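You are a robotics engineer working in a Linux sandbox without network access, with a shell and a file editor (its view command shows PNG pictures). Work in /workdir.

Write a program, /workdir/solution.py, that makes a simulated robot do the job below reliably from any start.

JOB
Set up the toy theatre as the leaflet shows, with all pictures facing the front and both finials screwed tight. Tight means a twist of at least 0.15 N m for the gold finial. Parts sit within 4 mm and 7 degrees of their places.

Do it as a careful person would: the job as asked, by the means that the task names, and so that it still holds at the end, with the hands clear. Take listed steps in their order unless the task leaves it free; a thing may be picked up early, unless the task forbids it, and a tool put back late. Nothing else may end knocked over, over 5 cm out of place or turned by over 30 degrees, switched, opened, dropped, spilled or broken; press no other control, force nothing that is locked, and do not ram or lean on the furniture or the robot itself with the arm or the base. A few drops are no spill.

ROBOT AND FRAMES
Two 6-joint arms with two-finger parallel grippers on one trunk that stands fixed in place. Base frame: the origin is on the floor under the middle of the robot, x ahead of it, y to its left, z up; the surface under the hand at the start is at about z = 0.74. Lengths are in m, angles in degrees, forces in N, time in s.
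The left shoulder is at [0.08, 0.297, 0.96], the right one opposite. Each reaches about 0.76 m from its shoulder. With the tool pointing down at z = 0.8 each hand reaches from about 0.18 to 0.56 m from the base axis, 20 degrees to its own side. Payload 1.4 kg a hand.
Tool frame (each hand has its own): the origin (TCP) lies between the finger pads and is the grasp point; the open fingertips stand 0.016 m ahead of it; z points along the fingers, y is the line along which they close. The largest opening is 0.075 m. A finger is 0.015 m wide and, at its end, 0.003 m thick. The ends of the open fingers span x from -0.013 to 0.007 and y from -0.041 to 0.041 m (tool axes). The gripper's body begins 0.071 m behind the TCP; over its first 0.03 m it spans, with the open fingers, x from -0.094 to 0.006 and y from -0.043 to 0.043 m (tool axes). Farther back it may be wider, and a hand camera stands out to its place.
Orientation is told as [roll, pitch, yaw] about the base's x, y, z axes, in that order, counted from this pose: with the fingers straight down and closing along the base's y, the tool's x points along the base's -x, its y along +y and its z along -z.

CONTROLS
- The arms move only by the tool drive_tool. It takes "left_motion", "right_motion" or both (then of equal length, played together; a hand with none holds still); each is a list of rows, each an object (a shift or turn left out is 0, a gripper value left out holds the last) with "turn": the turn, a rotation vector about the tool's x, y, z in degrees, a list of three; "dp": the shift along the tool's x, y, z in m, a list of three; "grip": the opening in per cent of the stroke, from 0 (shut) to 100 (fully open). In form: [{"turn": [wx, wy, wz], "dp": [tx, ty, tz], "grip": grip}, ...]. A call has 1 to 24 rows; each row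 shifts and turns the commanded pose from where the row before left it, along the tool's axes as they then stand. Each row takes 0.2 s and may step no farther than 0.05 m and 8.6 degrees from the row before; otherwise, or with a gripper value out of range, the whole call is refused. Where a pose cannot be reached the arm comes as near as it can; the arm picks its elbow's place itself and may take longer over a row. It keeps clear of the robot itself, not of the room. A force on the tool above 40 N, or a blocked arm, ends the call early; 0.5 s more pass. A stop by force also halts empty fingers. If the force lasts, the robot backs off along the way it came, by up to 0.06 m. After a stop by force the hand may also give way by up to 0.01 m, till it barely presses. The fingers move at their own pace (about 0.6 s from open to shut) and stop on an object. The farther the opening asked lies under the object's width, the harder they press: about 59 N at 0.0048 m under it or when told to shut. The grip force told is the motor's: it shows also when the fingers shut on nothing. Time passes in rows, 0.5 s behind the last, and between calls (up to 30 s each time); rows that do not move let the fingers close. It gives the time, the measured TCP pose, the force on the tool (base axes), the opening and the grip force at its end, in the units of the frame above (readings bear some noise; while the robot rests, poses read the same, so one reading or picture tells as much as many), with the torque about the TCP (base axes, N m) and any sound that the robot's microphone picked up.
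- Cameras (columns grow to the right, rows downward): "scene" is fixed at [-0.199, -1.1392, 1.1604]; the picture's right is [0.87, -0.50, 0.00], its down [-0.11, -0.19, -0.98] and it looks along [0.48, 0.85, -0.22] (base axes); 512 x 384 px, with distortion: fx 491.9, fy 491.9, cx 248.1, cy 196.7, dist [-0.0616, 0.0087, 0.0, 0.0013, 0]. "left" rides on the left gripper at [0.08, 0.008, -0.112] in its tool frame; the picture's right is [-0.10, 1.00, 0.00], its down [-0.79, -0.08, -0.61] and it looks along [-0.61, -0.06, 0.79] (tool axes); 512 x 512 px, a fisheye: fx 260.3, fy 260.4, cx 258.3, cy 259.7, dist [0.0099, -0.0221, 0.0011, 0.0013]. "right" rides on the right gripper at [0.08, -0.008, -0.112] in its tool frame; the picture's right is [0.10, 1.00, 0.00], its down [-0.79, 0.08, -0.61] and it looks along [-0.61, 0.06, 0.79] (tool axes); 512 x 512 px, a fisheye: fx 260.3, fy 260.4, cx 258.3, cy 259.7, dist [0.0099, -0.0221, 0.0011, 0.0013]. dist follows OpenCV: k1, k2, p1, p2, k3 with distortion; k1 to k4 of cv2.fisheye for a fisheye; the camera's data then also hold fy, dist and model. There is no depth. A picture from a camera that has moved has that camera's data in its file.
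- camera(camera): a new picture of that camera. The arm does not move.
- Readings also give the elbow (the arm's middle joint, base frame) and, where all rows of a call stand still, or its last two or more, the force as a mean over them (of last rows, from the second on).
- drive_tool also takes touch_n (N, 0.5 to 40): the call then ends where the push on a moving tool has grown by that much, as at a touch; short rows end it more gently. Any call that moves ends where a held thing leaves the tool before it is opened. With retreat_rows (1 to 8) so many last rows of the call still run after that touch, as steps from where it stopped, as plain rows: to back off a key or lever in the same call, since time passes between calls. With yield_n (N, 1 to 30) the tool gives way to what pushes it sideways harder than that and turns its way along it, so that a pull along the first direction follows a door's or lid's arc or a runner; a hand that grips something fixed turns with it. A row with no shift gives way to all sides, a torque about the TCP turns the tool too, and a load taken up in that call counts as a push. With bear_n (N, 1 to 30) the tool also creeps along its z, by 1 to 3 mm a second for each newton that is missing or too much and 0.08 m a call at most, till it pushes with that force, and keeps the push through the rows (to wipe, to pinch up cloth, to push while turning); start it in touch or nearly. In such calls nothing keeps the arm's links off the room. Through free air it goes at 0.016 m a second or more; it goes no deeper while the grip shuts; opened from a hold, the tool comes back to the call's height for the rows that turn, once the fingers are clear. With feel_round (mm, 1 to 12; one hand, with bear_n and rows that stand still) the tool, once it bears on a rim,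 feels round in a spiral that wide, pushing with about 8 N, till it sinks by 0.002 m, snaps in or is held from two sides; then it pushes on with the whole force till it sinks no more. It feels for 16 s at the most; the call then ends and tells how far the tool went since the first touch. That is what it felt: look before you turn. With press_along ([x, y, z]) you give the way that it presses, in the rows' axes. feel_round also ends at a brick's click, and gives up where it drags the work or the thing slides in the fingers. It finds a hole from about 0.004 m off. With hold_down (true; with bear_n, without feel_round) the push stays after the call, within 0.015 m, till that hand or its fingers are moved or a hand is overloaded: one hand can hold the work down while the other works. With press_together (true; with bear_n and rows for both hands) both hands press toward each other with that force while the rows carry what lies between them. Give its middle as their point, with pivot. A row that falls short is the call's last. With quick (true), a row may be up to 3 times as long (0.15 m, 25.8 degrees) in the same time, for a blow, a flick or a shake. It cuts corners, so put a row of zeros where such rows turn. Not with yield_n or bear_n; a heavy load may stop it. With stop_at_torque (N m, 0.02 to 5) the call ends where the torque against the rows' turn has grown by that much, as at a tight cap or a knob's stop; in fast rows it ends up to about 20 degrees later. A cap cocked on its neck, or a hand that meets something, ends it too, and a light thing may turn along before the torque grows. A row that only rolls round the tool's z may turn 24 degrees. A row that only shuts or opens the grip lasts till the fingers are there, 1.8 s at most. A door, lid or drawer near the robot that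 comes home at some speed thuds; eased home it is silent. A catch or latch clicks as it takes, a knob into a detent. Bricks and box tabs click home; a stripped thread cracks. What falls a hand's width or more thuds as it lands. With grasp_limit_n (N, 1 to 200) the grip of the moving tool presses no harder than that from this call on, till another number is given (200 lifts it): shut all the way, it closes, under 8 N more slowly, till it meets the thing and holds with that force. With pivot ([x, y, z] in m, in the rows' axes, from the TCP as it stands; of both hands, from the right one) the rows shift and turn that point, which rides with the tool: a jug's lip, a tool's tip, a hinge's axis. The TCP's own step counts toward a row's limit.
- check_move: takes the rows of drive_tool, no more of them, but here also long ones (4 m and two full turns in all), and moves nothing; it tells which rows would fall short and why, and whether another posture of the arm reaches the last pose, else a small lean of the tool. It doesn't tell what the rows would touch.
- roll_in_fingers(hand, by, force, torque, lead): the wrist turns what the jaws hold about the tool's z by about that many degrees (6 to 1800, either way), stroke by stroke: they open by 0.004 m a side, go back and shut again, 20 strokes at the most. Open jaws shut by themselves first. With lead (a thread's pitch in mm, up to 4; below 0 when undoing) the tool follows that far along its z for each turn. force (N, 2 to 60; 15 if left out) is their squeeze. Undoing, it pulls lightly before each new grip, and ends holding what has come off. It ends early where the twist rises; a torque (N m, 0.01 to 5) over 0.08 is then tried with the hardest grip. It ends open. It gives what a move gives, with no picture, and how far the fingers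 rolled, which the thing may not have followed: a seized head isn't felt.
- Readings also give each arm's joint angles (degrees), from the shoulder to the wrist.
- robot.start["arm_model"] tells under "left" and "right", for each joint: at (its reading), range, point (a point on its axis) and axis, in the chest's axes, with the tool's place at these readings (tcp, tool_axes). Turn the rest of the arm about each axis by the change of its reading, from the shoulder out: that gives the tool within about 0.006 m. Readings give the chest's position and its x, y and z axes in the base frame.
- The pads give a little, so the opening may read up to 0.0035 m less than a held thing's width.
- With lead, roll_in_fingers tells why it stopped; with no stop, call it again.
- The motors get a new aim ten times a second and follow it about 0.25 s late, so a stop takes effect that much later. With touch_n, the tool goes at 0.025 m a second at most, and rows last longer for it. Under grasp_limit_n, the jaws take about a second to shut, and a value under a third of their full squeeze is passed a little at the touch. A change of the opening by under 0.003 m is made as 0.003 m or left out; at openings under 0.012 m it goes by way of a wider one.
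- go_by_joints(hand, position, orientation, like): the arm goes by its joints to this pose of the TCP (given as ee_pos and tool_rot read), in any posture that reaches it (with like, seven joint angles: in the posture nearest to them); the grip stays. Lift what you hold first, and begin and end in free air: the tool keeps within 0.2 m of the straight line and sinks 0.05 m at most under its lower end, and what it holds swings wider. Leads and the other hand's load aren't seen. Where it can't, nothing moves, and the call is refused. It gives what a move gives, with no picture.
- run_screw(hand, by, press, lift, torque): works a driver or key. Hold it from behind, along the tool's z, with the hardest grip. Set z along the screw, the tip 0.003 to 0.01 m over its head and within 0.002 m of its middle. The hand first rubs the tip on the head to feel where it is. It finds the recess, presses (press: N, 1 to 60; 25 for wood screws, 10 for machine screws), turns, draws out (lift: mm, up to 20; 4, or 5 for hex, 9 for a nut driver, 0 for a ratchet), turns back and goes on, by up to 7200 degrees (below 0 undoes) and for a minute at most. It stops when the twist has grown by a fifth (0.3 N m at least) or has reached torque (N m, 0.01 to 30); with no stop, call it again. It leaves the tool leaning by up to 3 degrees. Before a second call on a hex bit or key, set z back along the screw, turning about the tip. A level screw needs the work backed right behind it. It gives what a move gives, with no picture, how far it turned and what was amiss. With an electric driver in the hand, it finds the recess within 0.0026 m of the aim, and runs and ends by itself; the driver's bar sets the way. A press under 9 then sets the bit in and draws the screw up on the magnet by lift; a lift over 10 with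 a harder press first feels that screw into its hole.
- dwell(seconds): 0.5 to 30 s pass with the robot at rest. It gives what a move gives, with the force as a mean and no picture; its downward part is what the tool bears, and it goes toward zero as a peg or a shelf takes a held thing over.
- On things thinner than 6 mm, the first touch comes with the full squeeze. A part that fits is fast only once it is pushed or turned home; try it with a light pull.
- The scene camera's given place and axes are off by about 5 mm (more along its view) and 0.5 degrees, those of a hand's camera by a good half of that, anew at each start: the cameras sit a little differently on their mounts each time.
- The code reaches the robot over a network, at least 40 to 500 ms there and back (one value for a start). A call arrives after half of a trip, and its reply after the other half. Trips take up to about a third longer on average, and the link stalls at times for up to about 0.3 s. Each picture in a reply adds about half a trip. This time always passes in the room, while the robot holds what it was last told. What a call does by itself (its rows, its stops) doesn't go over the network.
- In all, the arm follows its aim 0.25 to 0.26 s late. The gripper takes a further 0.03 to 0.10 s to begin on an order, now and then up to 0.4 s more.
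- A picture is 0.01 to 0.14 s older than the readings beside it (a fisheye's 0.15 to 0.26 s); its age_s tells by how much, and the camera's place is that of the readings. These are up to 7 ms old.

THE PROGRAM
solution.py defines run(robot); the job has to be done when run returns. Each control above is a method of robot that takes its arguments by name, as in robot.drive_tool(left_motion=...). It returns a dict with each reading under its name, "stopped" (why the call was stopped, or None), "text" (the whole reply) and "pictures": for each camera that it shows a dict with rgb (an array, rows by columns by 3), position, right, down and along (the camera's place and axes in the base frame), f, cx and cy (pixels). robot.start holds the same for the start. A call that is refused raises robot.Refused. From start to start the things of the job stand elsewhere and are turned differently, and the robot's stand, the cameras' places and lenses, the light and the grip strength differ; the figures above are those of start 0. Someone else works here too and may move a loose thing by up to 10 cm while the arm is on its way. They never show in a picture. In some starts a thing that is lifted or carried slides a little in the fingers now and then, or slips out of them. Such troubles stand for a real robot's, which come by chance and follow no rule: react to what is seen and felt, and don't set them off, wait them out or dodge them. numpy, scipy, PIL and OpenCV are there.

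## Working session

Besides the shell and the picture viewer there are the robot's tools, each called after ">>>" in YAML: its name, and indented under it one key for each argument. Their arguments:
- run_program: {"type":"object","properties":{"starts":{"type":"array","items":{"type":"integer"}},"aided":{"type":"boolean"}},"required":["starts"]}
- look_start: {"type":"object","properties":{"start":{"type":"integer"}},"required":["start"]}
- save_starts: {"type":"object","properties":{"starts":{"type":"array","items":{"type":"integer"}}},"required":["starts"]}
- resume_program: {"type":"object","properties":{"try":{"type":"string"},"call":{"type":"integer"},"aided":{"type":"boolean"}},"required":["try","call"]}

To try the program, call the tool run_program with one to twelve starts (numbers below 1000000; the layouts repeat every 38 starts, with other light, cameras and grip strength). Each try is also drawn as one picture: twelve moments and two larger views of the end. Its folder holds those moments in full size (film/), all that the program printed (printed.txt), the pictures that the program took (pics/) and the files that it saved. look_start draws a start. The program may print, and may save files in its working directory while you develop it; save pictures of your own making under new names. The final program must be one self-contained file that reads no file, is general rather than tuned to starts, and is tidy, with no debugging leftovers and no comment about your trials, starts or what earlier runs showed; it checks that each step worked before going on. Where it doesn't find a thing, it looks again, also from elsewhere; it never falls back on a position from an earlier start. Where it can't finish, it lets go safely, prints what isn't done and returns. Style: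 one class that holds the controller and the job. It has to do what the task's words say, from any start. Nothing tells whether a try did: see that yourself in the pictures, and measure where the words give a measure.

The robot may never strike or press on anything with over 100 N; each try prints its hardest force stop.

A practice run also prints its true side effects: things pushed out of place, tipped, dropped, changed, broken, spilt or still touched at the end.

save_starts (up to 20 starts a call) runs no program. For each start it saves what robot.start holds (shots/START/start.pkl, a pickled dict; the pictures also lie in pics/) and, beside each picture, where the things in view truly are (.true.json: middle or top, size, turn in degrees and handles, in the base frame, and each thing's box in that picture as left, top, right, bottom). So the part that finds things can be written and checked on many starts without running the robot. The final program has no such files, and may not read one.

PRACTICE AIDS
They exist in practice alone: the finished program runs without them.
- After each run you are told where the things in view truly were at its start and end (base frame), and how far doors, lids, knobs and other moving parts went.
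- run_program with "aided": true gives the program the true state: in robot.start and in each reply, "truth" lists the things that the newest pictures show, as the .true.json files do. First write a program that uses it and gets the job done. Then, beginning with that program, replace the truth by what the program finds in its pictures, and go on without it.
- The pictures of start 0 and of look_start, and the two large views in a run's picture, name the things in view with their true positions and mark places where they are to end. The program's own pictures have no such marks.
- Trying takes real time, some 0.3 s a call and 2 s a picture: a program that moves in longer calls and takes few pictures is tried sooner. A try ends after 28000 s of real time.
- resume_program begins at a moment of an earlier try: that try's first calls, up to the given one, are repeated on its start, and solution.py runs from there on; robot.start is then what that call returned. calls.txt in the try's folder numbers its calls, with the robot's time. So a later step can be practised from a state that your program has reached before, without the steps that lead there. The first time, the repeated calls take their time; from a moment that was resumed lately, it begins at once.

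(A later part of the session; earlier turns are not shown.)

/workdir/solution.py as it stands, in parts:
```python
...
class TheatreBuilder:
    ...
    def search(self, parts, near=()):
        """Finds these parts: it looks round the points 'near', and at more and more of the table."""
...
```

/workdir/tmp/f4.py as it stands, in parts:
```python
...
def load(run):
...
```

>>> run_program:
  starts: [2000,2001,2002,2003,2004,2005,2006,2007,2008,2009,2010,2011]

```text
start 2000: the program ran to its end; ended at 1218 s after 627 calls; force stops 0; side effects: none; picture: runs/048_start2000/film.png
truly, at the start (base frame, m): flower bank cutout middle [0.283, 0.12, 0.765], turned -90.0 degrees; creature cutout middle [0.337, 0.119, 0.796], turned -90.0 degrees; oak tree cutout middle [0.393, 0.17, 0.804], turned -90.0 degrees; pine tree cutout middle [0.393, 0.07, 0.8], turned -90.0 degrees; tower cutout middle [0.39, -0.415, 0.81], turned -90.0 degrees; mountain cutout middle [0.451, 0.12, 0.791], turned -90.0 degrees; night sky cutout middle [0.509, 0.12, 0.815], turned -90.0 degrees; left curtain post middle [0.495, -0.373, 0.829], turned -90.0 degrees; right curtain post middle [0.259, -0.485, 0.754], turned -5.0 degrees; theatre arch middle [0.395, -0.3, 0.774], turned 180.0 degrees; gold finial middle [0.287, -0.375, 0.759], turned -127.0 degrees; gold finial middle [0.3, -0.445, 0.759], turned -90.0 degrees; theatre stage middle [0.42, -0.13, 0.755], turned -90.0 degrees; theatre parts board middle [0.395, -0.13, 0.752], turned -90.0 degrees
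truly, at the end (base frame, m): flower bank cutout middle [0.37, -0.13, 0.772], turned -90.0 degrees; creature cutout middle [0.394, -0.133, 0.804], turned -90.0 degrees; oak tree cutout middle [0.418, -0.072, 0.811], turned -90.0 degrees; pine tree cutout middle [0.418, -0.202, 0.807], turned -90.0 degrees; tower cutout middle [0.442, -0.172, 0.817], turned -90.0 degrees; mountain cutout middle [0.466, -0.13, 0.799], turned -90.0 degrees; night sky cutout middle [0.49, -0.13, 0.823], turned -90.0 degrees; left curtain post middle [0.35, -0.043, 0.835], turned -94.0 degrees; right curtain post middle [0.351, -0.217, 0.835], turned -93.0 degrees; theatre arch middle [0.348, -0.13, 0.909], turned -90.0 degrees; gold finial middle [0.35, -0.23, 0.921], turned -31.0 degrees; gold finial middle [0.351, -0.03, 0.921], turned 16.0 degrees; theatre stage middle [0.42, -0.13, 0.755], turned -90.0 degrees; theatre parts board middle [0.395, -0.13, 0.752], turned -90.0 degrees
The theatre is set up.

start 2001: the program ran to its end; ended at 1527 s after 737 calls; force stops 0; side effects: none; picture: runs/048_start2001/film.png
truly, at the start (base frame, m): flower bank cutout middle [0.333, 0.22, 0.765], turned -90.0 degrees; creature cutout middle [0.387, 0.219, 0.796], turned -90.0 degrees; oak tree cutout middle [0.443, 0.27, 0.804], turned -90.0 degrees; pine tree cutout middle [0.443, 0.17, 0.8], turned -90.0 degrees; tower cutout middle [0.44, -0.315, 0.81], turned -90.0 degrees; mountain cutout middle [0.501, 0.22, 0.791], turned -90.0 degrees; night sky cutout middle [0.559, 0.22, 0.815], turned -90.0 degrees; left curtain post middle [0.302, -0.191, 0.755], turned -23.0 degrees; right curtain post middle [0.307, -0.411, 0.754], turned -36.0 degrees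; theatre arch middle [0.445, -0.2, 0.774], turned 180.0 degrees; gold finial middle [0.35, -0.265, 0.759], turned -90.0 degrees; gold finial middle [0.356, -0.332, 0.759], turned 54.0 degrees; theatre parts board middle [0.445, -0.03, 0.752], turned -90.0 degrees; theatre stage middle [0.47, -0.03, 0.755], turned -90.0 degrees
truly, at the end (base frame, m): flower bank cutout middle [0.421, -0.03, 0.772], turned -90.0 degrees; creature cutout middle [0.445, -0.033, 0.804], turned -90.0 degrees; oak tree cutout middle [0.469, 0.028, 0.811], turned -90.0 degrees; pine tree cutout middle [0.468, -0.102, 0.807], turned -90.0 degrees; tower cutout middle [0.493, -0.072, 0.817], turned -90.0 degrees; mountain cutout middle [0.517, -0.03, 0.799], turned -90.0 degrees; night sky cutout middle [0.541, -0.03, 0.823], turned -90.0 degrees; left curtain post middle [0.401, 0.057, 0.834], turned -93.0 degrees; right curtain post middle [0.401, -0.116, 0.834], turned -93.0 degrees; theatre arch middle [0.399, -0.03, 0.908], turned -90.0 degrees; gold finial middle [0.401, -0.129, 0.921], turned -27.0 degrees; gold finial middle [0.401, 0.07, 0.921], turned -146.0 degrees; folded red t-shirt middle [0.6, -0.565, 0.771], turned -89.0 degrees; theatre stage middle [0.471, -0.03, 0.755], turned -90.0 degrees; theatre parts board middle [0.445, -0.03, 0.752], turned -90.0 degrees; folded red t-shirt middle [0.61, -0.561, 0.75], turned -91.0 degrees
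setback: the pine tree isn't seen where it should be
The theatre is set up.

start 2002: the program ran to its end; ended at 1627 s after 723 calls; force stops 0; side effects: none; picture: runs/048_start2002/film.png
truly, at the start (base frame, m): flower bank cutout middle [0.283, 0.17, 0.765], turned -90.0 degrees; creature cutout middle [0.337, 0.169, 0.796], turned -90.0 degrees; oak tree cutout middle [0.393, 0.22, 0.804], turned -90.0 degrees; pine tree cutout middle [0.393, 0.12, 0.8], turned -90.0 degrees; tower cutout middle [0.39, -0.365, 0.81], turned -90.0 degrees; mountain cutout middle [0.451, 0.17, 0.791], turned -90.0 degrees; night sky cutout middle [0.509, 0.17, 0.815], turned -90.0 degrees; left curtain post middle [0.562, -0.385, 0.751], turned 178.0 degrees; right curtain post middle [0.505, -0.436, 0.755], turned -10.0 degrees; theatre arch middle [0.395, -0.25, 0.774], turned 180.0 degrees; gold finial middle [0.3, -0.315, 0.759], turned -90.0 degrees; gold finial middle [0.293, -0.407, 0.759], turned 163.0 degrees; theatre parts board middle [0.395, -0.08, 0.752], turned -90.0 degrees; theatre stage middle [0.42, -0.08, 0.755], turned -90.0 degrees; folded red t-shirt middle [0.55, -0.615, 0.771], turned -89.0 degrees; folded red t-shirt middle [0.56, -0.611, 0.75], turned -91.0 degrees
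truly, at the end (base frame, m): flower bank cutout middle [0.37, -0.08, 0.772], turned -90.0 degrees; creature cutout middle [0.394, -0.083, 0.804], turned -91.0 degrees; oak tree cutout middle [0.418, -0.022, 0.811], turned -91.0 degrees; pine tree cutout middle [0.418, -0.152, 0.807], turned -90.0 degrees; tower cutout middle [0.442, -0.122, 0.817], turned -90.0 degrees; mountain cutout middle [0.466, -0.08, 0.799], turned -90.0 degrees; night sky cutout middle [0.49, -0.08, 0.823], turned -90.0 degrees; left curtain post middle [0.35, 0.007, 0.834], turned -94.0 degrees; right curtain post middle [0.35, -0.167, 0.834], turned -93.0 degrees; theatre arch middle [0.348, -0.08, 0.908], turned -90.0 degrees; gold finial middle [0.351, 0.02, 0.921], turned -69.0 degrees; gold finial middle [0.35, -0.18, 0.921], turned -75.0 degrees; theatre stage middle [0.42, -0.08, 0.755], turned -90.0 degrees; theatre parts board middle [0.395, -0.08, 0.752], turned -90.0 degrees; folded red t-shirt middle [0.55, -0.615, 0.771], turned -89.0 degrees; folded red t-shirt middle [0.56, -0.611, 0.75], turned -91.0 degrees
setback: the pine tree isn't seen where it should be
The theatre is set up.

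start 2003: the program ran to its end; ended at 1287 s after 680 calls; force stops 0; side effects: none; picture: runs/048_start2003/film.png
truly, at the start (base frame, m): flower bank cutout middle [0.333, 0.22, 0.765], turned -90.0 degrees; creature cutout middle [0.387, 0.219, 0.796], turned -90.0 degrees; oak tree cutout middle [0.443, 0.27, 0.804], turned -90.0 degrees; pine tree cutout middle [0.443, 0.17, 0.8], turned -90.0 degrees; tower cutout middle [0.44, -0.315, 0.81], turned -90.0 degrees; mountain cutout middle [0.501, 0.22, 0.791], turned -90.0 degrees; night sky cutout middle [0.559, 0.22, 0.815], turned -90.0 degrees; left curtain post middle [0.609, -0.402, 0.754], turned 113.0 degrees; right curtain post middle [0.423, -0.375, 0.754], turned 105.0 degrees; theatre arch middle [0.445, -0.2, 0.774], turned -180.0 degrees; gold finial middle [0.35, -0.265, 0.759], turned -90.0 degrees; gold finial middle [0.363, -0.316, 0.759], turned -112.0 degrees; theatre parts board middle [0.445, -0.03, 0.752], turned -90.0 degrees; theatre stage middle [0.47, -0.03, 0.755], turned -90.0 degrees; folded red t-shirt middle [0.6, -0.564, 0.771], turned -89.0 degrees; folded red t-shirt middle [0.61, -0.56, 0.75], turned -91.0 degrees
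truly, at the end (base frame, m): flower bank cutout middle [0.421, -0.03, 0.772], turned -90.0 degrees; creature cutout middle [0.445, -0.033, 0.804], turned -90.0 degrees; oak tree cutout middle [0.469, 0.028, 0.811], turned -91.0 degrees; pine tree cutout middle [0.468, -0.102, 0.807], turned -91.0 degrees; tower cutout middle [0.492, -0.072, 0.817], turned -90.0 degrees; mountain cutout middle [0.517, -0.031, 0.799], turned -90.0 degrees; night sky cutout middle [0.541, -0.031, 0.823], turned -90.0 degrees; left curtain post middle [0.4, 0.057, 0.835], turned -93.0 degrees; right curtain post middle [0.401, -0.117, 0.834], turned -93.0 degrees; theatre arch middle [0.399, -0.03, 0.908], turned -90.0 degrees; gold finial middle [0.4, -0.13, 0.921], turned -8.0 degrees; gold finial middle [0.401, 0.07, 0.921], turned -92.0 degrees; theatre stage middle [0.471, -0.03, 0.755], turned -90.0 degrees; theatre parts board middle [0.445, -0.03, 0.752], turned -90.0 degrees; folded red t-shirt middle [0.6, -0.565, 0.771], turned -89.0 degrees; folded red t-shirt middle [0.61, -0.561, 0.75], turned -91.0 degrees
The theatre is set up.

start 2004: the program ran to its end; ended at 1200 s after 649 calls; force stops 1, the hardest at 40 N; side effects: none; picture: runs/048_start2004/film.png
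truly, at the start (base frame, m): flower bank cutout middle [0.283, 0.27, 0.765], turned -90.0 degrees; creature cutout middle [0.337, 0.269, 0.796], turned -90.0 degrees; oak tree cutout middle [0.393, 0.32, 0.804], turned -90.0 degrees; pine tree cutout middle [0.393, 0.22, 0.8], turned -90.0 degrees; tower cutout middle [0.39, -0.265, 0.81], turned -90.0 degrees; mountain cutout middle [0.451, 0.27, 0.791], turned -90.0 degrees; night sky cutout middle [0.509, 0.27, 0.815], turned -90.0 degrees; left curtain post middle [0.56, -0.3, 0.753], turned -140.0 degrees; right curtain post middle [0.31, -0.348, 0.754], turned 137.0 degrees; theatre arch middle [0.395, -0.15, 0.774], turned -180.0 degrees; gold finial middle [0.3, -0.215, 0.759], turned -90.0 degrees; gold finial middle [0.305, -0.267, 0.759], turned 77.0 degrees; theatre parts board middle [0.395, 0.02, 0.752], turned -90.0 degrees; theatre stage middle [0.42, 0.02, 0.755], turned -90.0 degrees
truly, at the end (base frame, m): flower bank cutout middle [0.37, 0.021, 0.772], turned -90.0 degrees; creature cutout middle [0.394, 0.018, 0.804], turned -91.0 degrees; oak tree cutout middle [0.418, 0.079, 0.811], turned -90.0 degrees; pine tree cutout middle [0.418, -0.051, 0.807], turned -90.0 degrees; tower cutout middle [0.442, -0.021, 0.817], turned -90.0 degrees; mountain cutout middle [0.466, 0.021, 0.799], turned -90.0 degrees; night sky cutout middle [0.49, 0.021, 0.823], turned -90.0 degrees; left curtain post middle [0.349, 0.108, 0.835], turned -94.0 degrees; right curtain post middle [0.35, -0.066, 0.835], turned -93.0 degrees; theatre arch middle [0.347, 0.021, 0.909], turned -90.0 degrees; gold finial middle [0.35, 0.121, 0.921], turned -22.0 degrees; gold finial middle [0.349, -0.079, 0.921], turned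 163.0 degrees; folded red t-shirt middle [0.55, -0.514, 0.771], turned -89.0 degrees; folded red t-shirt middle [0.56, -0.51, 0.75], turned -91.0 degrees; theatre parts board middle [0.395, 0.02, 0.752], turned -90.0 degrees; theatre stage middle [0.42, 0.021, 0.755], turned -90.0 degrees
The theatre is set up.

start 2005: the program ran to its end; ended at 1421 s after 644 calls; force stops 0; side effects: none; picture: runs/048_start2005/film.png
truly, at the start (base frame, m): flower bank cutout middle [0.283, 0.17, 0.765], turned -90.0 degrees; creature cutout middle [0.337, 0.169, 0.796], turned -90.0 degrees; oak tree cutout middle [0.393, 0.22, 0.804], turned -90.0 degrees; pine tree cutout middle [0.393, 0.12, 0.8], turned -90.0 degrees; tower cutout middle [0.39, -0.365, 0.81], turned -90.0 degrees; mountain cutout middle [0.451, 0.17, 0.791], turned -90.0 degrees; night sky cutout middle [0.509, 0.17, 0.815], turned -90.0 degrees; left curtain post middle [0.561, -0.046, 0.751], turned -13.0 degrees; right curtain post middle [0.484, -0.386, 0.758], turned -76.0 degrees; theatre arch middle [0.395, -0.25, 0.774], turned -180.0 degrees; gold finial middle [0.318, -0.293, 0.759], turned -120.0 degrees; gold finial middle [0.3, -0.395, 0.759], turned -90.0 degrees; theatre stage middle [0.42, -0.08, 0.755], turned -90.0 degrees; theatre parts board middle [0.395, -0.08, 0.752], turned -90.0 degrees; theatre leaflet middle [0.728, -0.145, 0.873], turned -81.0 degrees
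truly, at the end (base frame, m): flower bank cutout middle [0.37, -0.08, 0.772], turned -90.0 degrees; creature cutout middle [0.394, -0.083, 0.804], turned -90.0 degrees; oak tree cutout middle [0.419, -0.022, 0.811], turned -91.0 degrees; pine tree cutout middle [0.418, -0.152, 0.807], turned -91.0 degrees; tower cutout middle [0.442, -0.122, 0.817], turned -90.0 degrees; mountain cutout middle [0.466, -0.08, 0.799], turned -90.0 degrees; night sky cutout middle [0.49, -0.08, 0.823], turned -90.0 degrees; left curtain post middle [0.35, 0.007, 0.834], turned -94.0 degrees; right curtain post middle [0.351, -0.167, 0.834], turned -93.0 degrees; theatre arch middle [0.348, -0.081, 0.908], turned -90.0 degrees; gold finial middle [0.351, 0.02, 0.921], turned 63.0 degrees; gold finial middle [0.35, -0.18, 0.921], turned 25.0 degrees; theatre stage middle [0.42, -0.08, 0.755], turned -90.0 degrees; theatre parts board middle [0.395, -0.08, 0.752], turned -90.0 degrees; folded red t-shirt middle [0.55, -0.614, 0.771], turned -89.0 degrees; folded red t-shirt middle [0.56, -0.61, 0.75], turned -91.0 degrees
The theatre is set up.

start 2006: the program ran to its end; ended at 1227 s after 633 calls; force stops 0; side effects: none; picture: runs/048_start2006/film.png
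truly, at the start (base frame, m): flower bank cutout middle [0.333, 0.12, 0.765], turned -90.0 degrees; creature cutout middle [0.387, 0.119, 0.796], turned -90.0 degrees; oak tree cutout middle [0.443, 0.17, 0.804], turned -90.0 degrees; pine tree cutout middle [0.443, 0.07, 0.8], turned -90.0 degrees; tower cutout middle [0.44, -0.415, 0.81], turned -90.0 degrees; mountain cutout middle [0.501, 0.12, 0.791], turned -90.0 degrees; night sky cutout middle [0.559, 0.12, 0.815], turned -90.0 degrees; left curtain post middle [0.545, -0.373, 0.829], turned -90.0 degrees; right curtain post middle [0.595, -0.481, 0.754], turned 149.0 degrees; theatre arch middle [0.33, -0.16, 0.761], turned -113.0 degrees; gold finial middle [0.365, -0.342, 0.759], turned 168.0 degrees; gold finial middle [0.354, -0.416, 0.759], turned -73.0 degrees; theatre parts board middle [0.445, -0.13, 0.752], turned -90.0 degrees; theatre stage middle [0.47, -0.13, 0.755], turned -90.0 degrees
truly, at the end (base frame, m): flower bank cutout middle [0.421, -0.13, 0.772], turned -90.0 degrees; creature cutout middle [0.445, -0.133, 0.804], turned -90.0 degrees; oak tree cutout middle [0.468, -0.072, 0.811], turned -90.0 degrees; pine tree cutout middle [0.468, -0.202, 0.807], turned -90.0 degrees; tower cutout middle [0.492, -0.172, 0.817], turned -90.0 degrees; mountain cutout middle [0.516, -0.13, 0.799], turned -90.0 degrees; night sky cutout middle [0.54, -0.13, 0.823], turned -90.0 degrees; left curtain post middle [0.4, -0.043, 0.834], turned -94.0 degrees; right curtain post middle [0.401, -0.217, 0.834], turned -93.0 degrees; theatre arch middle [0.398, -0.13, 0.908], turned -90.0 degrees; gold finial middle [0.4, -0.23, 0.921], turned -38.0 degrees; gold finial middle [0.401, -0.03, 0.921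], turned 107.0 degrees; theatre parts board middle [0.445, -0.13, 0.752], turned -90.0 degrees; theatre stage middle [0.47, -0.13, 0.755], turned -90.0 degrees
The theatre is set up.

start 2007: the program ran to its end; ended at 1371 s after 700 calls; force stops 0; side effects: none; picture: runs/048_start2007/film.png
truly, at the start (base frame, m): flower bank cutout middle [0.333, 0.22, 0.765], turned -90.0 degrees; creature cutout middle [0.387, 0.219, 0.796], turned -90.0 degrees; oak tree cutout middle [0.443, 0.27, 0.804], turned -90.0 degrees; pine tree cutout middle [0.443, 0.17, 0.8], turned -90.0 degrees; tower cutout middle [0.44, -0.315, 0.81], turned -90.0 degrees; mountain cutout middle [0.501, 0.22, 0.791], turned -90.0 degrees; night sky cutout middle [0.559, 0.22, 0.815], turned -90.0 degrees; left curtain post middle [0.599, -0.383, 0.754], turned 125.0 degrees; right curtain post middle [0.31, -0.348, 0.754], turned 7.0 degrees; theatre arch middle [0.445, -0.2, 0.774], turned -180.0 degrees; gold finial middle [0.352, -0.25, 0.759], turned 106.0 degrees; gold finial middle [0.35, -0.345, 0.759], turned -90.0 degrees; theatre parts board middle [0.445, -0.03, 0.752], turned -90.0 degrees; theatre stage middle [0.47, -0.03, 0.755], turned -90.0 degrees
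truly, at the end (base frame, m): flower bank cutout middle [0.42, -0.03, 0.772], turned -90.0 degrees; creature cutout middle [0.444, -0.033, 0.804], turned -90.0 degrees; oak tree cutout middle [0.469, 0.028, 0.811], turned -91.0 degrees; pine tree cutout middle [0.468, -0.102, 0.807], turned -91.0 degrees; tower cutout middle [0.492, -0.072, 0.817], turned -90.0 degrees; mountain cutout middle [0.516, -0.03, 0.799], turned -90.0 degrees; night sky cutout middle [0.54, -0.03, 0.823], turned -90.0 degrees; left curtain post middle [0.4, 0.058, 0.835], turned -94.0 degrees; right curtain post middle [0.4, -0.116, 0.835], turned -94.0 degrees; theatre arch middle [0.398, -0.03, 0.909], turned -90.0 degrees; gold finial middle [0.399, -0.129, 0.921], turned -105.0 degrees; gold finial middle [0.4, 0.071, 0.921], turned 52.0 degrees; theatre stage middle [0.47, -0.03, 0.755], turned -90.0 degrees; theatre parts board middle [0.445, -0.03, 0.752], turned -90.0 degrees; folded red t-shirt middle [0.6, -0.564, 0.771], turned -89.0 degrees
The theatre is set up.

start 2008: the program ran to its end; ended at 1518 s after 764 calls; force stops 0; side effects: none; picture: runs/048_start2008/film.png
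truly, at the start (base frame, m): flower bank cutout middle [0.233, 0.22, 0.765], turned -90.0 degrees; creature cutout middle [0.287, 0.219, 0.796], turned -90.0 degrees; oak tree cutout middle [0.343, 0.27, 0.804], turned -90.0 degrees; pine tree cutout middle [0.343, 0.17, 0.8], turned -90.0 degrees; tower cutout middle [0.34, -0.315, 0.81], turned -90.0 degrees; mountain cutout middle [0.401, 0.22, 0.791], turned -90.0 degrees; night sky cutout middle [0.459, 0.22, 0.815], turned -90.0 degrees; left curtain post middle [0.211, -0.135, 0.754], turned -1.0 degrees; right curtain post middle [0.444, -0.379, 0.754], turned -90.0 degrees; theatre arch middle [0.345, -0.2, 0.774], turned 180.0 degrees; gold finial middle [0.25, -0.265, 0.759], turned -90.0 degrees; gold finial middle [0.25, -0.345, 0.759], turned -90.0 degrees; theatre stage middle [0.37, -0.03, 0.755], turned -90.0 degrees; theatre parts board middle [0.345, -0.03, 0.752], turned -90.0 degrees; theatre leaflet middle [0.663, 0.01, 0.873], turned -81.0 degrees
truly, at the end (base frame, m): flower bank cutout middle [0.32, -0.029, 0.772], turned -90.0 degrees; creature cutout middle [0.344, -0.033, 0.804], turned -90.0 degrees; oak tree cutout middle [0.368, 0.029, 0.811], turned -90.0 degrees; pine tree cutout middle [0.368, -0.101, 0.807], turned -90.0 degrees; tower cutout middle [0.392, -0.072, 0.817], turned -90.0 degrees; mountain cutout middle [0.416, -0.03, 0.799], turned -90.0 degrees; night sky cutout middle [0.44, -0.03, 0.823], turned -90.0 degrees; left curtain post middle [0.3, 0.058, 0.835], turned -94.0 degrees; right curtain post middle [0.3, -0.116, 0.834], turned -93.0 degrees; theatre arch middle [0.298, -0.03, 0.908], turned -90.0 degrees; gold finial middle [0.299, -0.129, 0.921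], turned -32.0 degrees; gold finial middle [0.3, 0.071, 0.921], turned 116.0 degrees; folded red t-shirt middle [0.5, -0.565, 0.771], turned -89.0 degrees; folded red t-shirt middle [0.51, -0.561, 0.75], turned -91.0 degrees; theatre stage middle [0.37, -0.03, 0.755], turned -90.0 degrees; theatre parts board middle [0.345, -0.03, 0.752], turned -90.0 degrees
setback: the fingers missed the left post
setback: the right hand is held up on its way
The theatre is set up.

start 2009: the program ran to its end; ended at 1361 s after 675 calls; force stops 0; side effects: none; picture: runs/048_start2009/film.png
truly, at the start (base frame, m): flower bank cutout middle [0.283, 0.27, 0.765], turned -90.0 degrees; creature cutout middle [0.337, 0.269, 0.796], turned -90.0 degrees; oak tree cutout middle [0.393, 0.32, 0.804], turned -90.0 degrees; pine tree cutout middle [0.393, 0.22, 0.8], turned -90.0 degrees; tower cutout middle [0.39, -0.265, 0.81], turned -90.0 degrees; mountain cutout middle [0.451, 0.27, 0.791], turned -90.0 degrees; night sky cutout middle [0.509, 0.27, 0.815], turned -90.0 degrees; left curtain post middle [0.566, -0.287, 0.753], turned -114.0 degrees; right curtain post middle [0.509, -0.237, 0.77], turned -102.0 degrees; theatre arch middle [0.395, -0.15, 0.774], turned -180.0 degrees; gold finial middle [0.3, -0.215, 0.759], turned -90.0 degrees; gold finial middle [0.301, -0.295, 0.759], turned -90.0 degrees; folded red t-shirt middle [0.55, -0.514, 0.771], turned -89.0 degrees; folded red t-shirt middle [0.56, -0.51, 0.75], turned -91.0 degrees; theatre parts board middle [0.395, 0.02, 0.752], turned -90.0 degrees; theatre stage middle [0.42, 0.02, 0.755], turned -90.0 degrees
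truly, at the end (base frame, m): flower bank cutout middle [0.371, 0.021, 0.772], turned -91.0 degrees; creature cutout middle [0.395, 0.017, 0.804], turned -91.0 degrees; oak tree cutout middle [0.419, 0.078, 0.811], turned -90.0 degrees; pine tree cutout middle [0.418, -0.052, 0.807], turned -91.0 degrees; tower cutout middle [0.442, -0.022, 0.817], turned -90.0 degrees; mountain cutout middle [0.467, 0.02, 0.799], turned -90.0 degrees; night sky cutout middle [0.49, 0.019, 0.823], turned -90.0 degrees; left curtain post middle [0.35, 0.108, 0.835], turned -94.0 degrees; right curtain post middle [0.351, -0.066, 0.835], turned -94.0 degrees; theatre arch middle [0.348, 0.02, 0.909], turned -90.0 degrees; gold finial middle [0.351, 0.121, 0.921], turned -18.0 degrees; gold finial middle [0.35, -0.079, 0.921], turned -65.0 degrees; folded red t-shirt middle [0.55, -0.514, 0.771], turned -89.0 degrees; folded red t-shirt middle [0.56, -0.51, 0.75], turned -91.0 degrees; theatre parts board middle [0.395, 0.02, 0.752], turned -90.0 degrees; theatre stage middle [0.421, 0.02, 0.755], turned -90.0 degrees
setback: the right finial isn't seen where it should be
The theatre is set up.

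start 2010: the program ran to its end; ended at 1880 s after 862 calls; force stops 0; side effects: none; picture: runs/048_start2010/film.png
truly, at the start (base frame, m): flower bank cutout middle [0.333, 0.27, 0.765], turned -90.0 degrees; creature cutout middle [0.387, 0.269, 0.796], turned -90.0 degrees; oak tree cutout middle [0.443, 0.32, 0.804], turned -90.0 degrees; pine tree cutout middle [0.443, 0.22, 0.8], turned -90.0 degrees; tower cutout middle [0.44, -0.265, 0.81], turned -90.0 degrees; mountain cutout middle [0.501, 0.27, 0.791], turned -90.0 degrees; night sky cutout middle [0.559, 0.27, 0.815], turned -90.0 degrees; left curtain post middle [0.31, -0.036, 0.754], turned -136.0 degrees; right curtain post middle [0.337, -0.35, 0.754], turned -142.0 degrees; theatre arch middle [0.297, -0.172, 0.76], turned -84.0 degrees; gold finial middle [0.35, -0.151, 0.759], turned 66.0 degrees; gold finial middle [0.358, -0.255, 0.759], turned 8.0 degrees; theatre parts board middle [0.445, 0.02, 0.752], turned -90.0 degrees; theatre stage middle [0.47, 0.02, 0.755], turned -90.0 degrees
truly, at the end (base frame, m): flower bank cutout middle [0.421, 0.012, 0.772], turned -90.0 degrees; creature cutout middle [0.445, 0.009, 0.804], turned -90.0 degrees; oak tree cutout middle [0.469, 0.07, 0.811], turned -90.0 degrees; pine tree cutout middle [0.469, -0.06, 0.807], turned -90.0 degrees; tower cutout middle [0.493, -0.03, 0.817], turned -90.0 degrees; mountain cutout middle [0.517, 0.012, 0.799], turned -90.0 degrees; night sky cutout middle [0.541, 0.012, 0.823], turned -90.0 degrees; left curtain post middle [0.4, 0.099, 0.834], turned -93.0 degrees; right curtain post middle [0.402, -0.075, 0.834], turned -93.0 degrees; theatre arch middle [0.399, 0.012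, 0.908], turned -90.0 degrees; gold finial middle [0.401, 0.112, 0.921], turned 118.0 degrees; gold finial middle [0.401, -0.088, 0.921], turned 35.0 degrees; folded red t-shirt middle [0.6, -0.515, 0.771], turned -89.0 degrees; folded red t-shirt middle [0.61, -0.511, 0.75], turned -91.0 degrees; theatre parts board middle [0.446, 0.012, 0.752], turned -90.0 degrees
setback: the fingers missed the left finial
The theatre is set up.

start 2011: the program ran to its end; ended at 1354 s after 704 calls; force stops 0; side effects: none; picture: runs/048_start2011/film.png
truly, at the start (base frame, m): flower bank cutout middle [0.333, 0.17, 0.765], turned -90.0 degrees; creature cutout middle [0.387, 0.169, 0.796], turned -90.0 degrees; oak tree cutout middle [0.443, 0.22, 0.804], turned -90.0 degrees; pine tree cutout middle [0.443, 0.12, 0.8], turned -90.0 degrees; tower cutout middle [0.44, -0.365, 0.81], turned -90.0 degrees; mountain cutout middle [0.501, 0.17, 0.791], turned -90.0 degrees; night sky cutout middle [0.559, 0.17, 0.815], turned -90.0 degrees; left curtain post middle [0.545, -0.323, 0.829], turned -90.0 degrees; right curtain post middle [0.376, -0.529, 0.748], turned -103.0 degrees; theatre arch middle [0.445, -0.25, 0.774], turned 180.0 degrees; gold finial middle [0.35, -0.315, 0.759], turned -90.0 degrees; gold finial middle [0.35, -0.395, 0.759], turned -90.0 degrees; theatre parts board middle [0.445, -0.08, 0.752], turned -90.0 degrees; theatre stage middle [0.47, -0.08, 0.755], turned -90.0 degrees; folded red t-shirt middle [0.6, -0.615, 0.771], turned -89.0 degrees; folded red t-shirt middle [0.61, -0.611, 0.75], turned -91.0 degrees
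truly, at the end (base frame, m): flower bank cutout middle [0.421, -0.08, 0.772], turned -90.0 degrees; creature cutout middle [0.445, -0.083, 0.804], turned -90.0 degrees; oak tree cutout middle [0.469, -0.022, 0.811], turned -90.0 degrees; pine tree cutout middle [0.468, -0.152, 0.807], turned -90.0 degrees; tower cutout middle [0.492, -0.123, 0.817], turned -90.0 degrees; mountain cutout middle [0.516, -0.08, 0.799], turned -90.0 degrees; night sky cutout middle [0.541, -0.081, 0.823], turned -90.0 degrees; left curtain post middle [0.4, 0.007, 0.834], turned -94.0 degrees; right curtain post middle [0.401, -0.167, 0.834], turned -93.0 degrees; theatre arch middle [0.398, -0.081, 0.908], turned -90.0 degrees; gold finial middle [0.401, 0.02, 0.921], turned 66.0 degrees; gold finial middle [0.4, -0.18, 0.921], turned -47.0 degrees; theatre stage middle [0.471, -0.08, 0.755], turned -90.0 degrees; theatre parts board middle [0.445, -0.08, 0.752], turned -90.0 degrees
setback: no hand can take the left finial to its place
The theatre is set up.
```

```bash
cd /workdir && cmp solution.py final_v1.py && echo same; ls runs/048_start2004 runs/048_start2004/film; ls runs/048_start2004/pics | wc -l; head -5 runs/048_start2004/calls.txt | cut -c1-250; grep -n -i 'force\|stop' runs/048_start2004/calls.txt | grep -v stop_at_torque | head -5 | cut -c1-300; tail -22 runs/048_start2004/calls.txt | cut -c1-220
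```

```text
same
runs/048_start2004:
calls.txt
film
film.png
pics
printed.txt
solution.py

runs/048_start2004/film:
00_0s.png
01_72s.png
02_110s.png
03_154s.png
04_219s.png
05_308s.png
06_384s.png
07_527s.png
08_734s.png
09_907s.png
10_1065s.png
11_1200s.png
480
1 8.6 s drive_tool
2 12.7 s drive_tool
3 12.8 s camera
4 18.8 s drive_tool
5 19.9 s drive_tool
628 1152.0 s drive_tool
629 1153.1 s drive_tool
630 1154.3 s drive_tool
631 1155.5 s drive_tool
632 1156.6 s drive_tool
633 1157.8 s drive_tool
634 1158.8 s drive_tool
635 1161.1 s drive_tool
636 1161.2 s camera
637 1161.3 s camera
638 1162.8 s drive_tool
639 1166.3 s drive_tool
640 1167.1 s go_by_joints
641 1172.0 s drive_tool
642 1172.2 s camera
643 1172.2 s camera
644 1180.4 s drive_tool
645 1185.2 s drive_tool
646 1185.3 s camera
647 1185.4 s camera
648 1194.8 s drive_tool
649 1199.6 s drive_tool
```

View /workdir/runs/048_start2010/film.png

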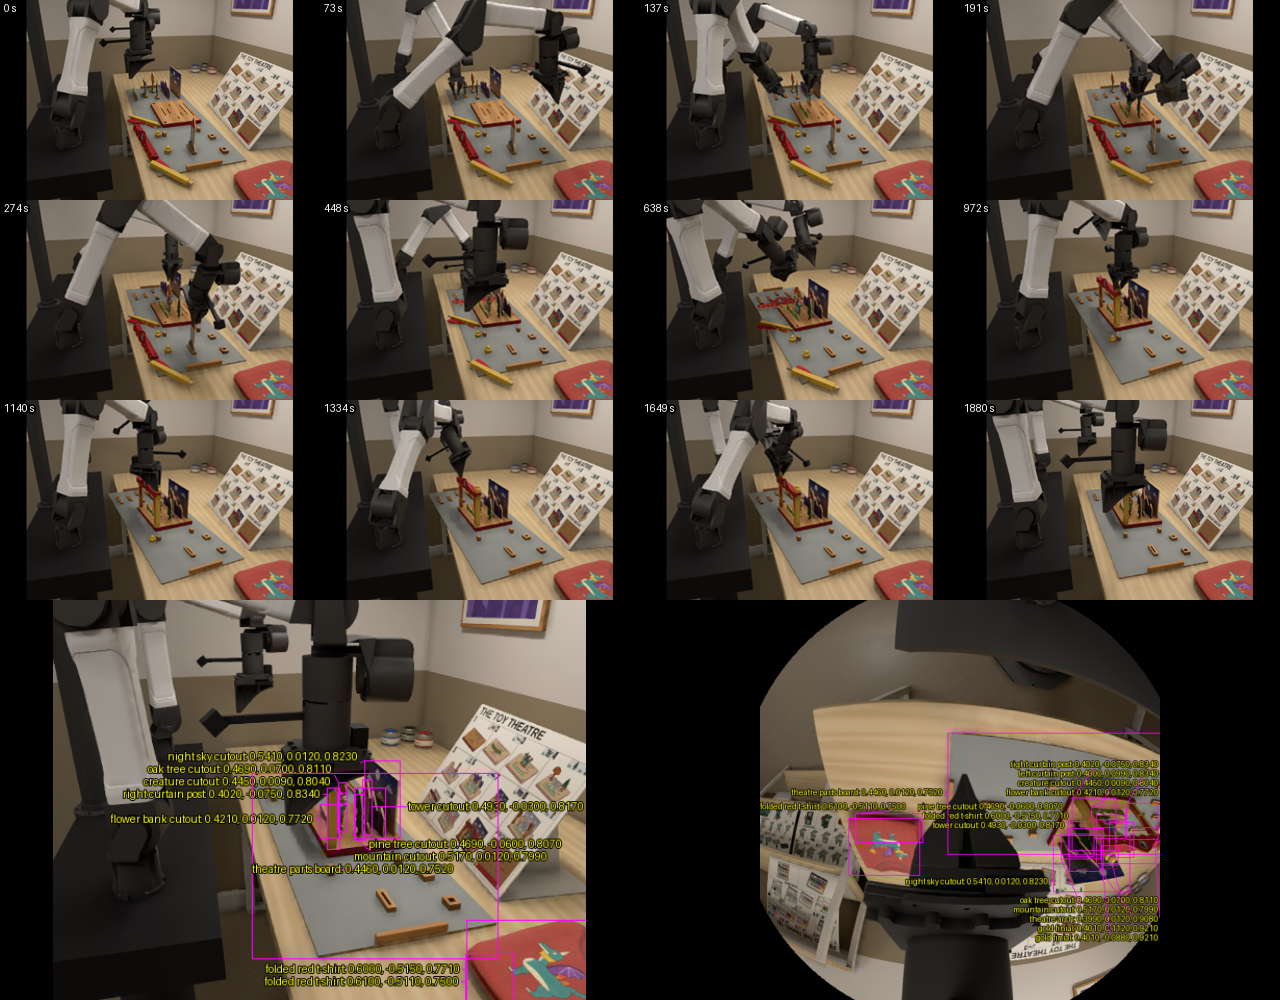

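```bash
cd /workdir && ls runs/048_start2000/pics | tail -6 && cat runs/048_start2000/pics/$(ls runs/048_start2000/pics | grep json | tail -1) | head -c 600; echo; cat > tmp/y1.py <<'EOF'
import sys, glob, json, numpy as np, cv2
stages={2000:(.42,-.13),2001:(.47,-.03),2002:(.42,-.08),2003:(.47,-.03),2004:(.42,.02),2005:(.42,-.08),2006:(.47,-.13),2007:(.47,-.03),2008:(.37,-.03),2009:(.42,.02),2010:(.47,.012),2011:(.47,-.08)}
tiles=[]
for s,(x,y) in stages.items():
    js=sorted(glob.glob(f'runs/048_start{s}/pics/*.json'),key=lambda f:int(f.split('/')[-1].split('_')[0]))[-4:]
    best=None
    for j in js:
        d=json.load(open(j)); p=np.array(d['position']); t=np.array([x-.02,y,.83]); v=(t-p)/np.linalg.norm(t-p)
        if best is None or v[0]>best[0]: best=(v[0],j,d,v,np.linalg.norm(t-p))
    _,j,d,v,dist=best
    im=cv2.imread(glob.glob(j[:-5]+'.[pj][np]g')[0])
    r=np.cross(v,[0,0,1]); r/=np.linalg.norm(r); dn=np.cross(v,r)
    u,w=np.meshgrid(np.linspace(-1,1,320)*.16/dist,np.linspace(-1,1,280)*.14/dist)
    rays=v+u[...,None]*r+w[...,None]*dn
    c=rays@np.c_[d['right'],d['down'],d['along']]
    rad=np.hypot(c[...,0],c[...,1]); a=np.arctan2(rad,c[...,2])
    out=cv2.remap(im,(c[...,0]/rad*a*d['f']+d['cx']).astype('f4'),(c[...,1]/rad*a*d['f']+d['cy']).astype('f4'),cv2.INTER_CUBIC)
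    cv2.putText(out,str(s),(4,16),0,.55,(0,255,255),2); tiles.append(out)
cv2.imwrite('tmp/final_fronts.png',np.vstack([np.hstack(tiles[k:k+4]) for k in (0,4,8)]))
EOF
python tmp/y1.py
```

```text
674_right.json
674_right.png
678_left.json
678_left.png
679_right.json
679_right.png
{"position": [0.3923, -0.2434, 1.122], "right": [-0.6195, -0.636, -0.4603], "down": [-0.7696, 0.3768, 0.5154], "along": [-0.1544, 0.6735, -0.7229], "f": 260.3, "cx": 258.3, "cy": 259.7, "fy": 260.4, "dist": [0.0099, -0.0221, 0.0011, 0.0013], "model": "fisheye", "age_s": 0.231}
```

```bash
cd /workdir && grep -n -A14 '> tighten' runs/046_start1050/log.txt | tail -32 | cut -c1-190; grep -n 'twist\|T\[' dev/harness.py | head
```

```text
768:    #476 > tighten right finial right array
769-      #477 sweep 1 False J6 104 Tz 0.05 F [-1.2 -1.6  0.2] err [-1.6 -1.5 -2.2]
770-      #478 sweep 1 False J6 98 Tz 0.03 F [-0.6 -1.4 -0.3] err [-2.3 -1.2 -2.2]
771-      #479 sweep 1 False J6 92 Tz -0.01 F [-0.4  0.5  0. ] err [-0.8 -0.3 -2.3]
772-      #480 sweep 1 False J6 86 Tz -0.02 F [-0.9 -0.1 -0.9] err [-1.6 -0.8 -1.7]
773-      #481 sweep 1 False J6 80 Tz 0.01 F [-0.9  0.  -0.1] err [-1.5 -0.7 -1.6]
774-      #482 sweep 1 False J6 74 Tz 0.01 F [-0.2 -1.  -0.1] err [-1.6 -0.8 -1.5]
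775-      #483 sweep 1 False J6 68 Tz 0.0 F [-0.6 -0.2  0. ] err [-1.7 -0.1 -1.7]
776-      #484 sweep 1 False J6 63 Tz 0.01 F [-1.1 -0.2 -0.8] err [-1.1 -0.2 -1.5]
777-      #485 sweep 1 False J6 57 Tz 0.02 F [-0.9 -1.1  0.3] err [-1.4 -0.5 -1.4]
778-      #486 sweep 1 False J6 52 Tz 0.04 F [-1.  -1.1  0.5] err [-1.8 -1.  -1.2]
779-      #487 sweep 11 False J6 111 Tz 0.0 F [-0.8  0.3  0.5] err [-0.7 -0.7 -0.1]
780-      #488 < set_opening right 0 -> None 4.0s F[ 0.  -0.9  0.7] w22.7
781-      #489 sweep 1 False J6 105 Tz 0.19 F [-1.8 -0.7 -0.1] err [-0.6  0.6 -0.3]
782-      #490 sweep 1 False J6 100 Tz 0.25 F [-0.5 -1.4  0.8] err [ 0.3  0.4 -0.3]
--
913:    #613 > tighten left finial right array
914-      #614 sweep 1 False J6 104 Tz 0.02 F [-0.4 -1.4  0.1] err [-0.4 -1.2 -1.2]
915-      #615 sweep 1 False J6 98 Tz 0.01 F [-0.3 -1.7  0.4] err [-0.2 -1.  -1.3]
916-      #616 sweep 1 False J6 92 Tz 0.03 F [-0.8 -2.3 -0.8] err [-0.6 -0.5 -1.9]
917-      #617 sweep 1 False J6 86 Tz 0.0 F [-1.2 -1.2  0.4] err [-1.2 -1.3 -1.7]
918-      #618 sweep 1 False J6 80 Tz 0.04 F [-1.1 -0.5 -0.6] err [-0.4 -0.8 -1. ]
919-      #619 sweep 1 False J6 74 Tz 0.03 F [-1.6 -1.5 -0.8] err [-0.5 -1.  -1.1]
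920-      #620 sweep 1 False J6 68 Tz -0.01 F [-0.7 -0.4 -0.5] err [-0.7 -1.1 -1.1]
921-      #621 sweep 1 False J6 62 Tz 0.0 F [-1.2 -1.1  0.4] err [-0.8 -1.1 -1.7]
922-      #622 sweep 1 False J6 57 Tz -0.02 F [-0.8 -0.6  0.5] err [-0.5 -0.5 -1.3]
923-      #623 sweep 1 False J6 51 Tz 0.03 F [-1.1 -1.1 -0.6] err [-1.2 -0.  -1.6]
924-      #624 sweep 11 False J6 110 Tz -0.01 F [2.1 2.6 0.6] err [0.1 0.3 0.1]
925-      #625 < set_opening right 0 -> None 2.7s F[-0.6  1.7  0.3] w22.5
926-      #626 sweep 1 False J6 105 Tz 0.23 F [-1.7 -1.1 -0.6] err [-0.4  0.8 -1.5]
927-      #627 sweep 1 False J6 99 Tz 0.24 F [ 0.7 -0.7 -0.1] err [-0.4  0.9 -1.4]
37:            *[f'{n}{twist_to(x, y) * _K}' for n, x, y in zip([v.hand.name[0] for v in views] + ['st'] + ['pt'] * 9, before, after) if n != 'st' or np.abs(twist_to(x, y) * _K).max() > 0.25])
61:        say('  ' * s.depth + f'#{s.robot.n} sweep {len(tools)}', r, 'J6', round(hand.joints[5] / DEG), 'Tz', hand.twist, 'F', s.reading(hand), 'err', (hand.tool.pose - tools[-1])[:3, 3] * 1e3); return r
115:        for h in d.hands: h.squeeze = h.twist = 0
```

View /workdir/tmp/final_fronts.png

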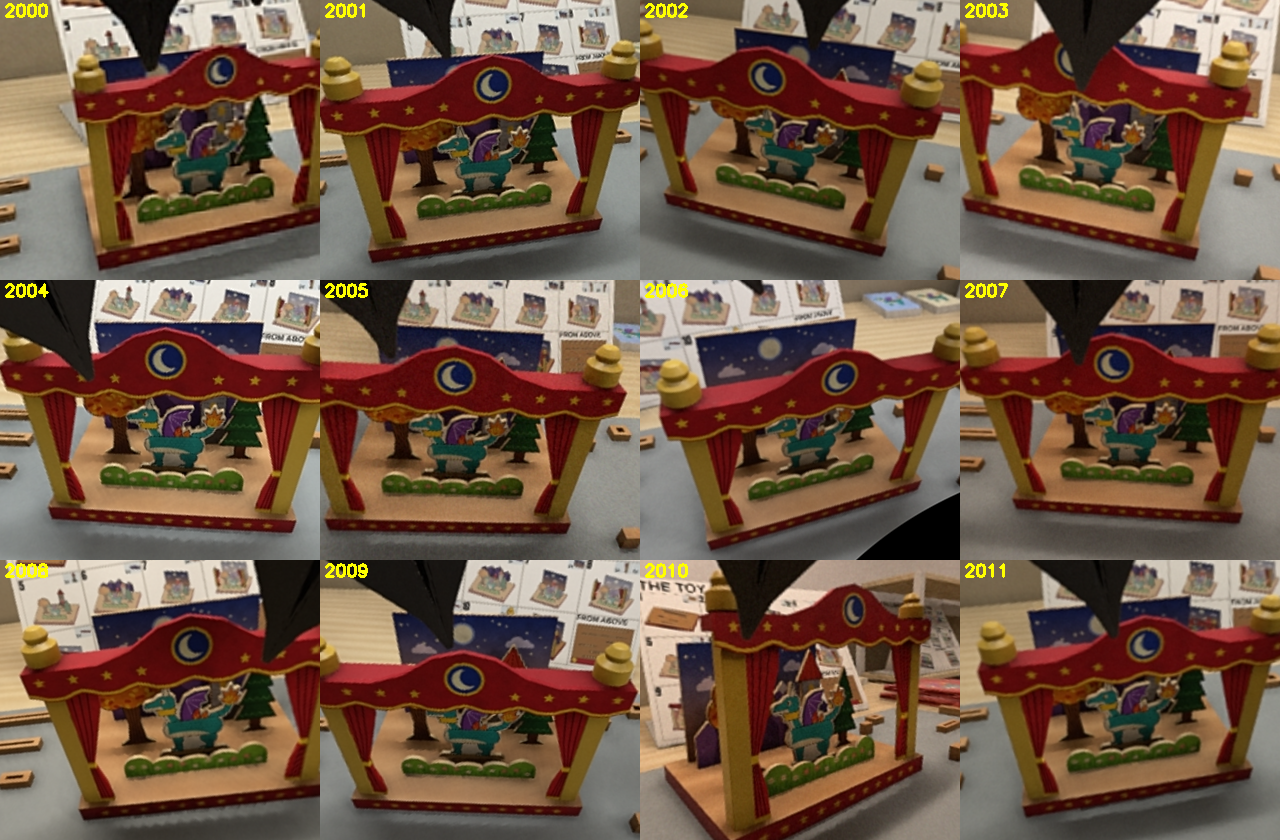

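```bash
cd /workdir && python - <<'EOF'
import glob,re
for f in sorted(glob.glob('runs/046_*/log.txt')):
    cur=None; out=[]
    for l in open(f):
        if '> tighten' in l: cur=[[],[]]; ph=0
        elif cur is not None:
            m=re.search(r'sweep (\d+) .*Tz (\S+)',l)
            if m and m[1]=='1': cur[ph].append(float(m[2]))
            elif m: ph=1
            if '< tighten' in l:
                if 'True' in l: out.append('free<=%.2f gripped %s'%(max(cur[0]),cur[1][-4:]))
                cur=None
    print(f.split('/')[1],out)
EOF
cmp solution.py runs/048_start2011/solution.py && echo 'solution.py is the tried file'
```

```text
046_start1030 ['free<=0.04 gripped [0.21, 0.24, 0.29, 0.33]', 'free<=0.05 gripped [0.16, 0.23, 0.32]']
046_start1032 ['free<=0.03 gripped [0.19, 0.22, 0.34]', 'free<=0.05 gripped [0.05, 0.17, 0.25, 0.37]']
046_start1033 ['free<=0.08 gripped [0.2, 0.22, 0.32]', 'free<=0.07 gripped [0.13, 0.14, 0.28, 0.38]']
046_start1037 ['free<=0.05 gripped [0.2, 0.25, 0.31]', 'free<=0.05 gripped [0.17, 0.31]']
046_start1049 ['free<=0.06 gripped [0.19, 0.25, 0.31]', 'free<=0.04 gripped [0.09, 0.22, 0.28]']
046_start1050 ['free<=0.05 gripped [0.19, 0.25, 0.34]', 'free<=0.04 gripped [0.23, 0.24, 0.33]']
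046_start1053 ['free<=0.05 gripped [0.18, 0.28]', 'free<=0.05 gripped [0.2, 0.16, 0.28, 0.36]']
046_start1056 ['free<=0.06 gripped [0.17, 0.25, 0.31]', 'free<=0.07 gripped [0.16, 0.2, 0.32]']
046_start1058 ['free<=0.06 gripped [0.19, 0.25, 0.27, 0.34]', 'free<=0.04 gripped [0.2, 0.2, 0.28, 0.32]']
046_start1060 ['free<=0.05 gripped [0.19, 0.25, 0.33]', 'free<=0.07 gripped [0.18, 0.18, 0.27, 0.33]']
046_start1061 ['free<=0.06 gripped [0.18, 0.25, 0.26, 0.34]', 'free<=0.07 gripped [0.15, 0.24, 0.26, 0.42]']
046_start1062 ['free<=0.06 gripped [0.2, 0.17, 0.28, 0.36]', 'free<=0.04 gripped [0.14, 0.23, 0.24, 0.37]']
solution.py is the tried file
```

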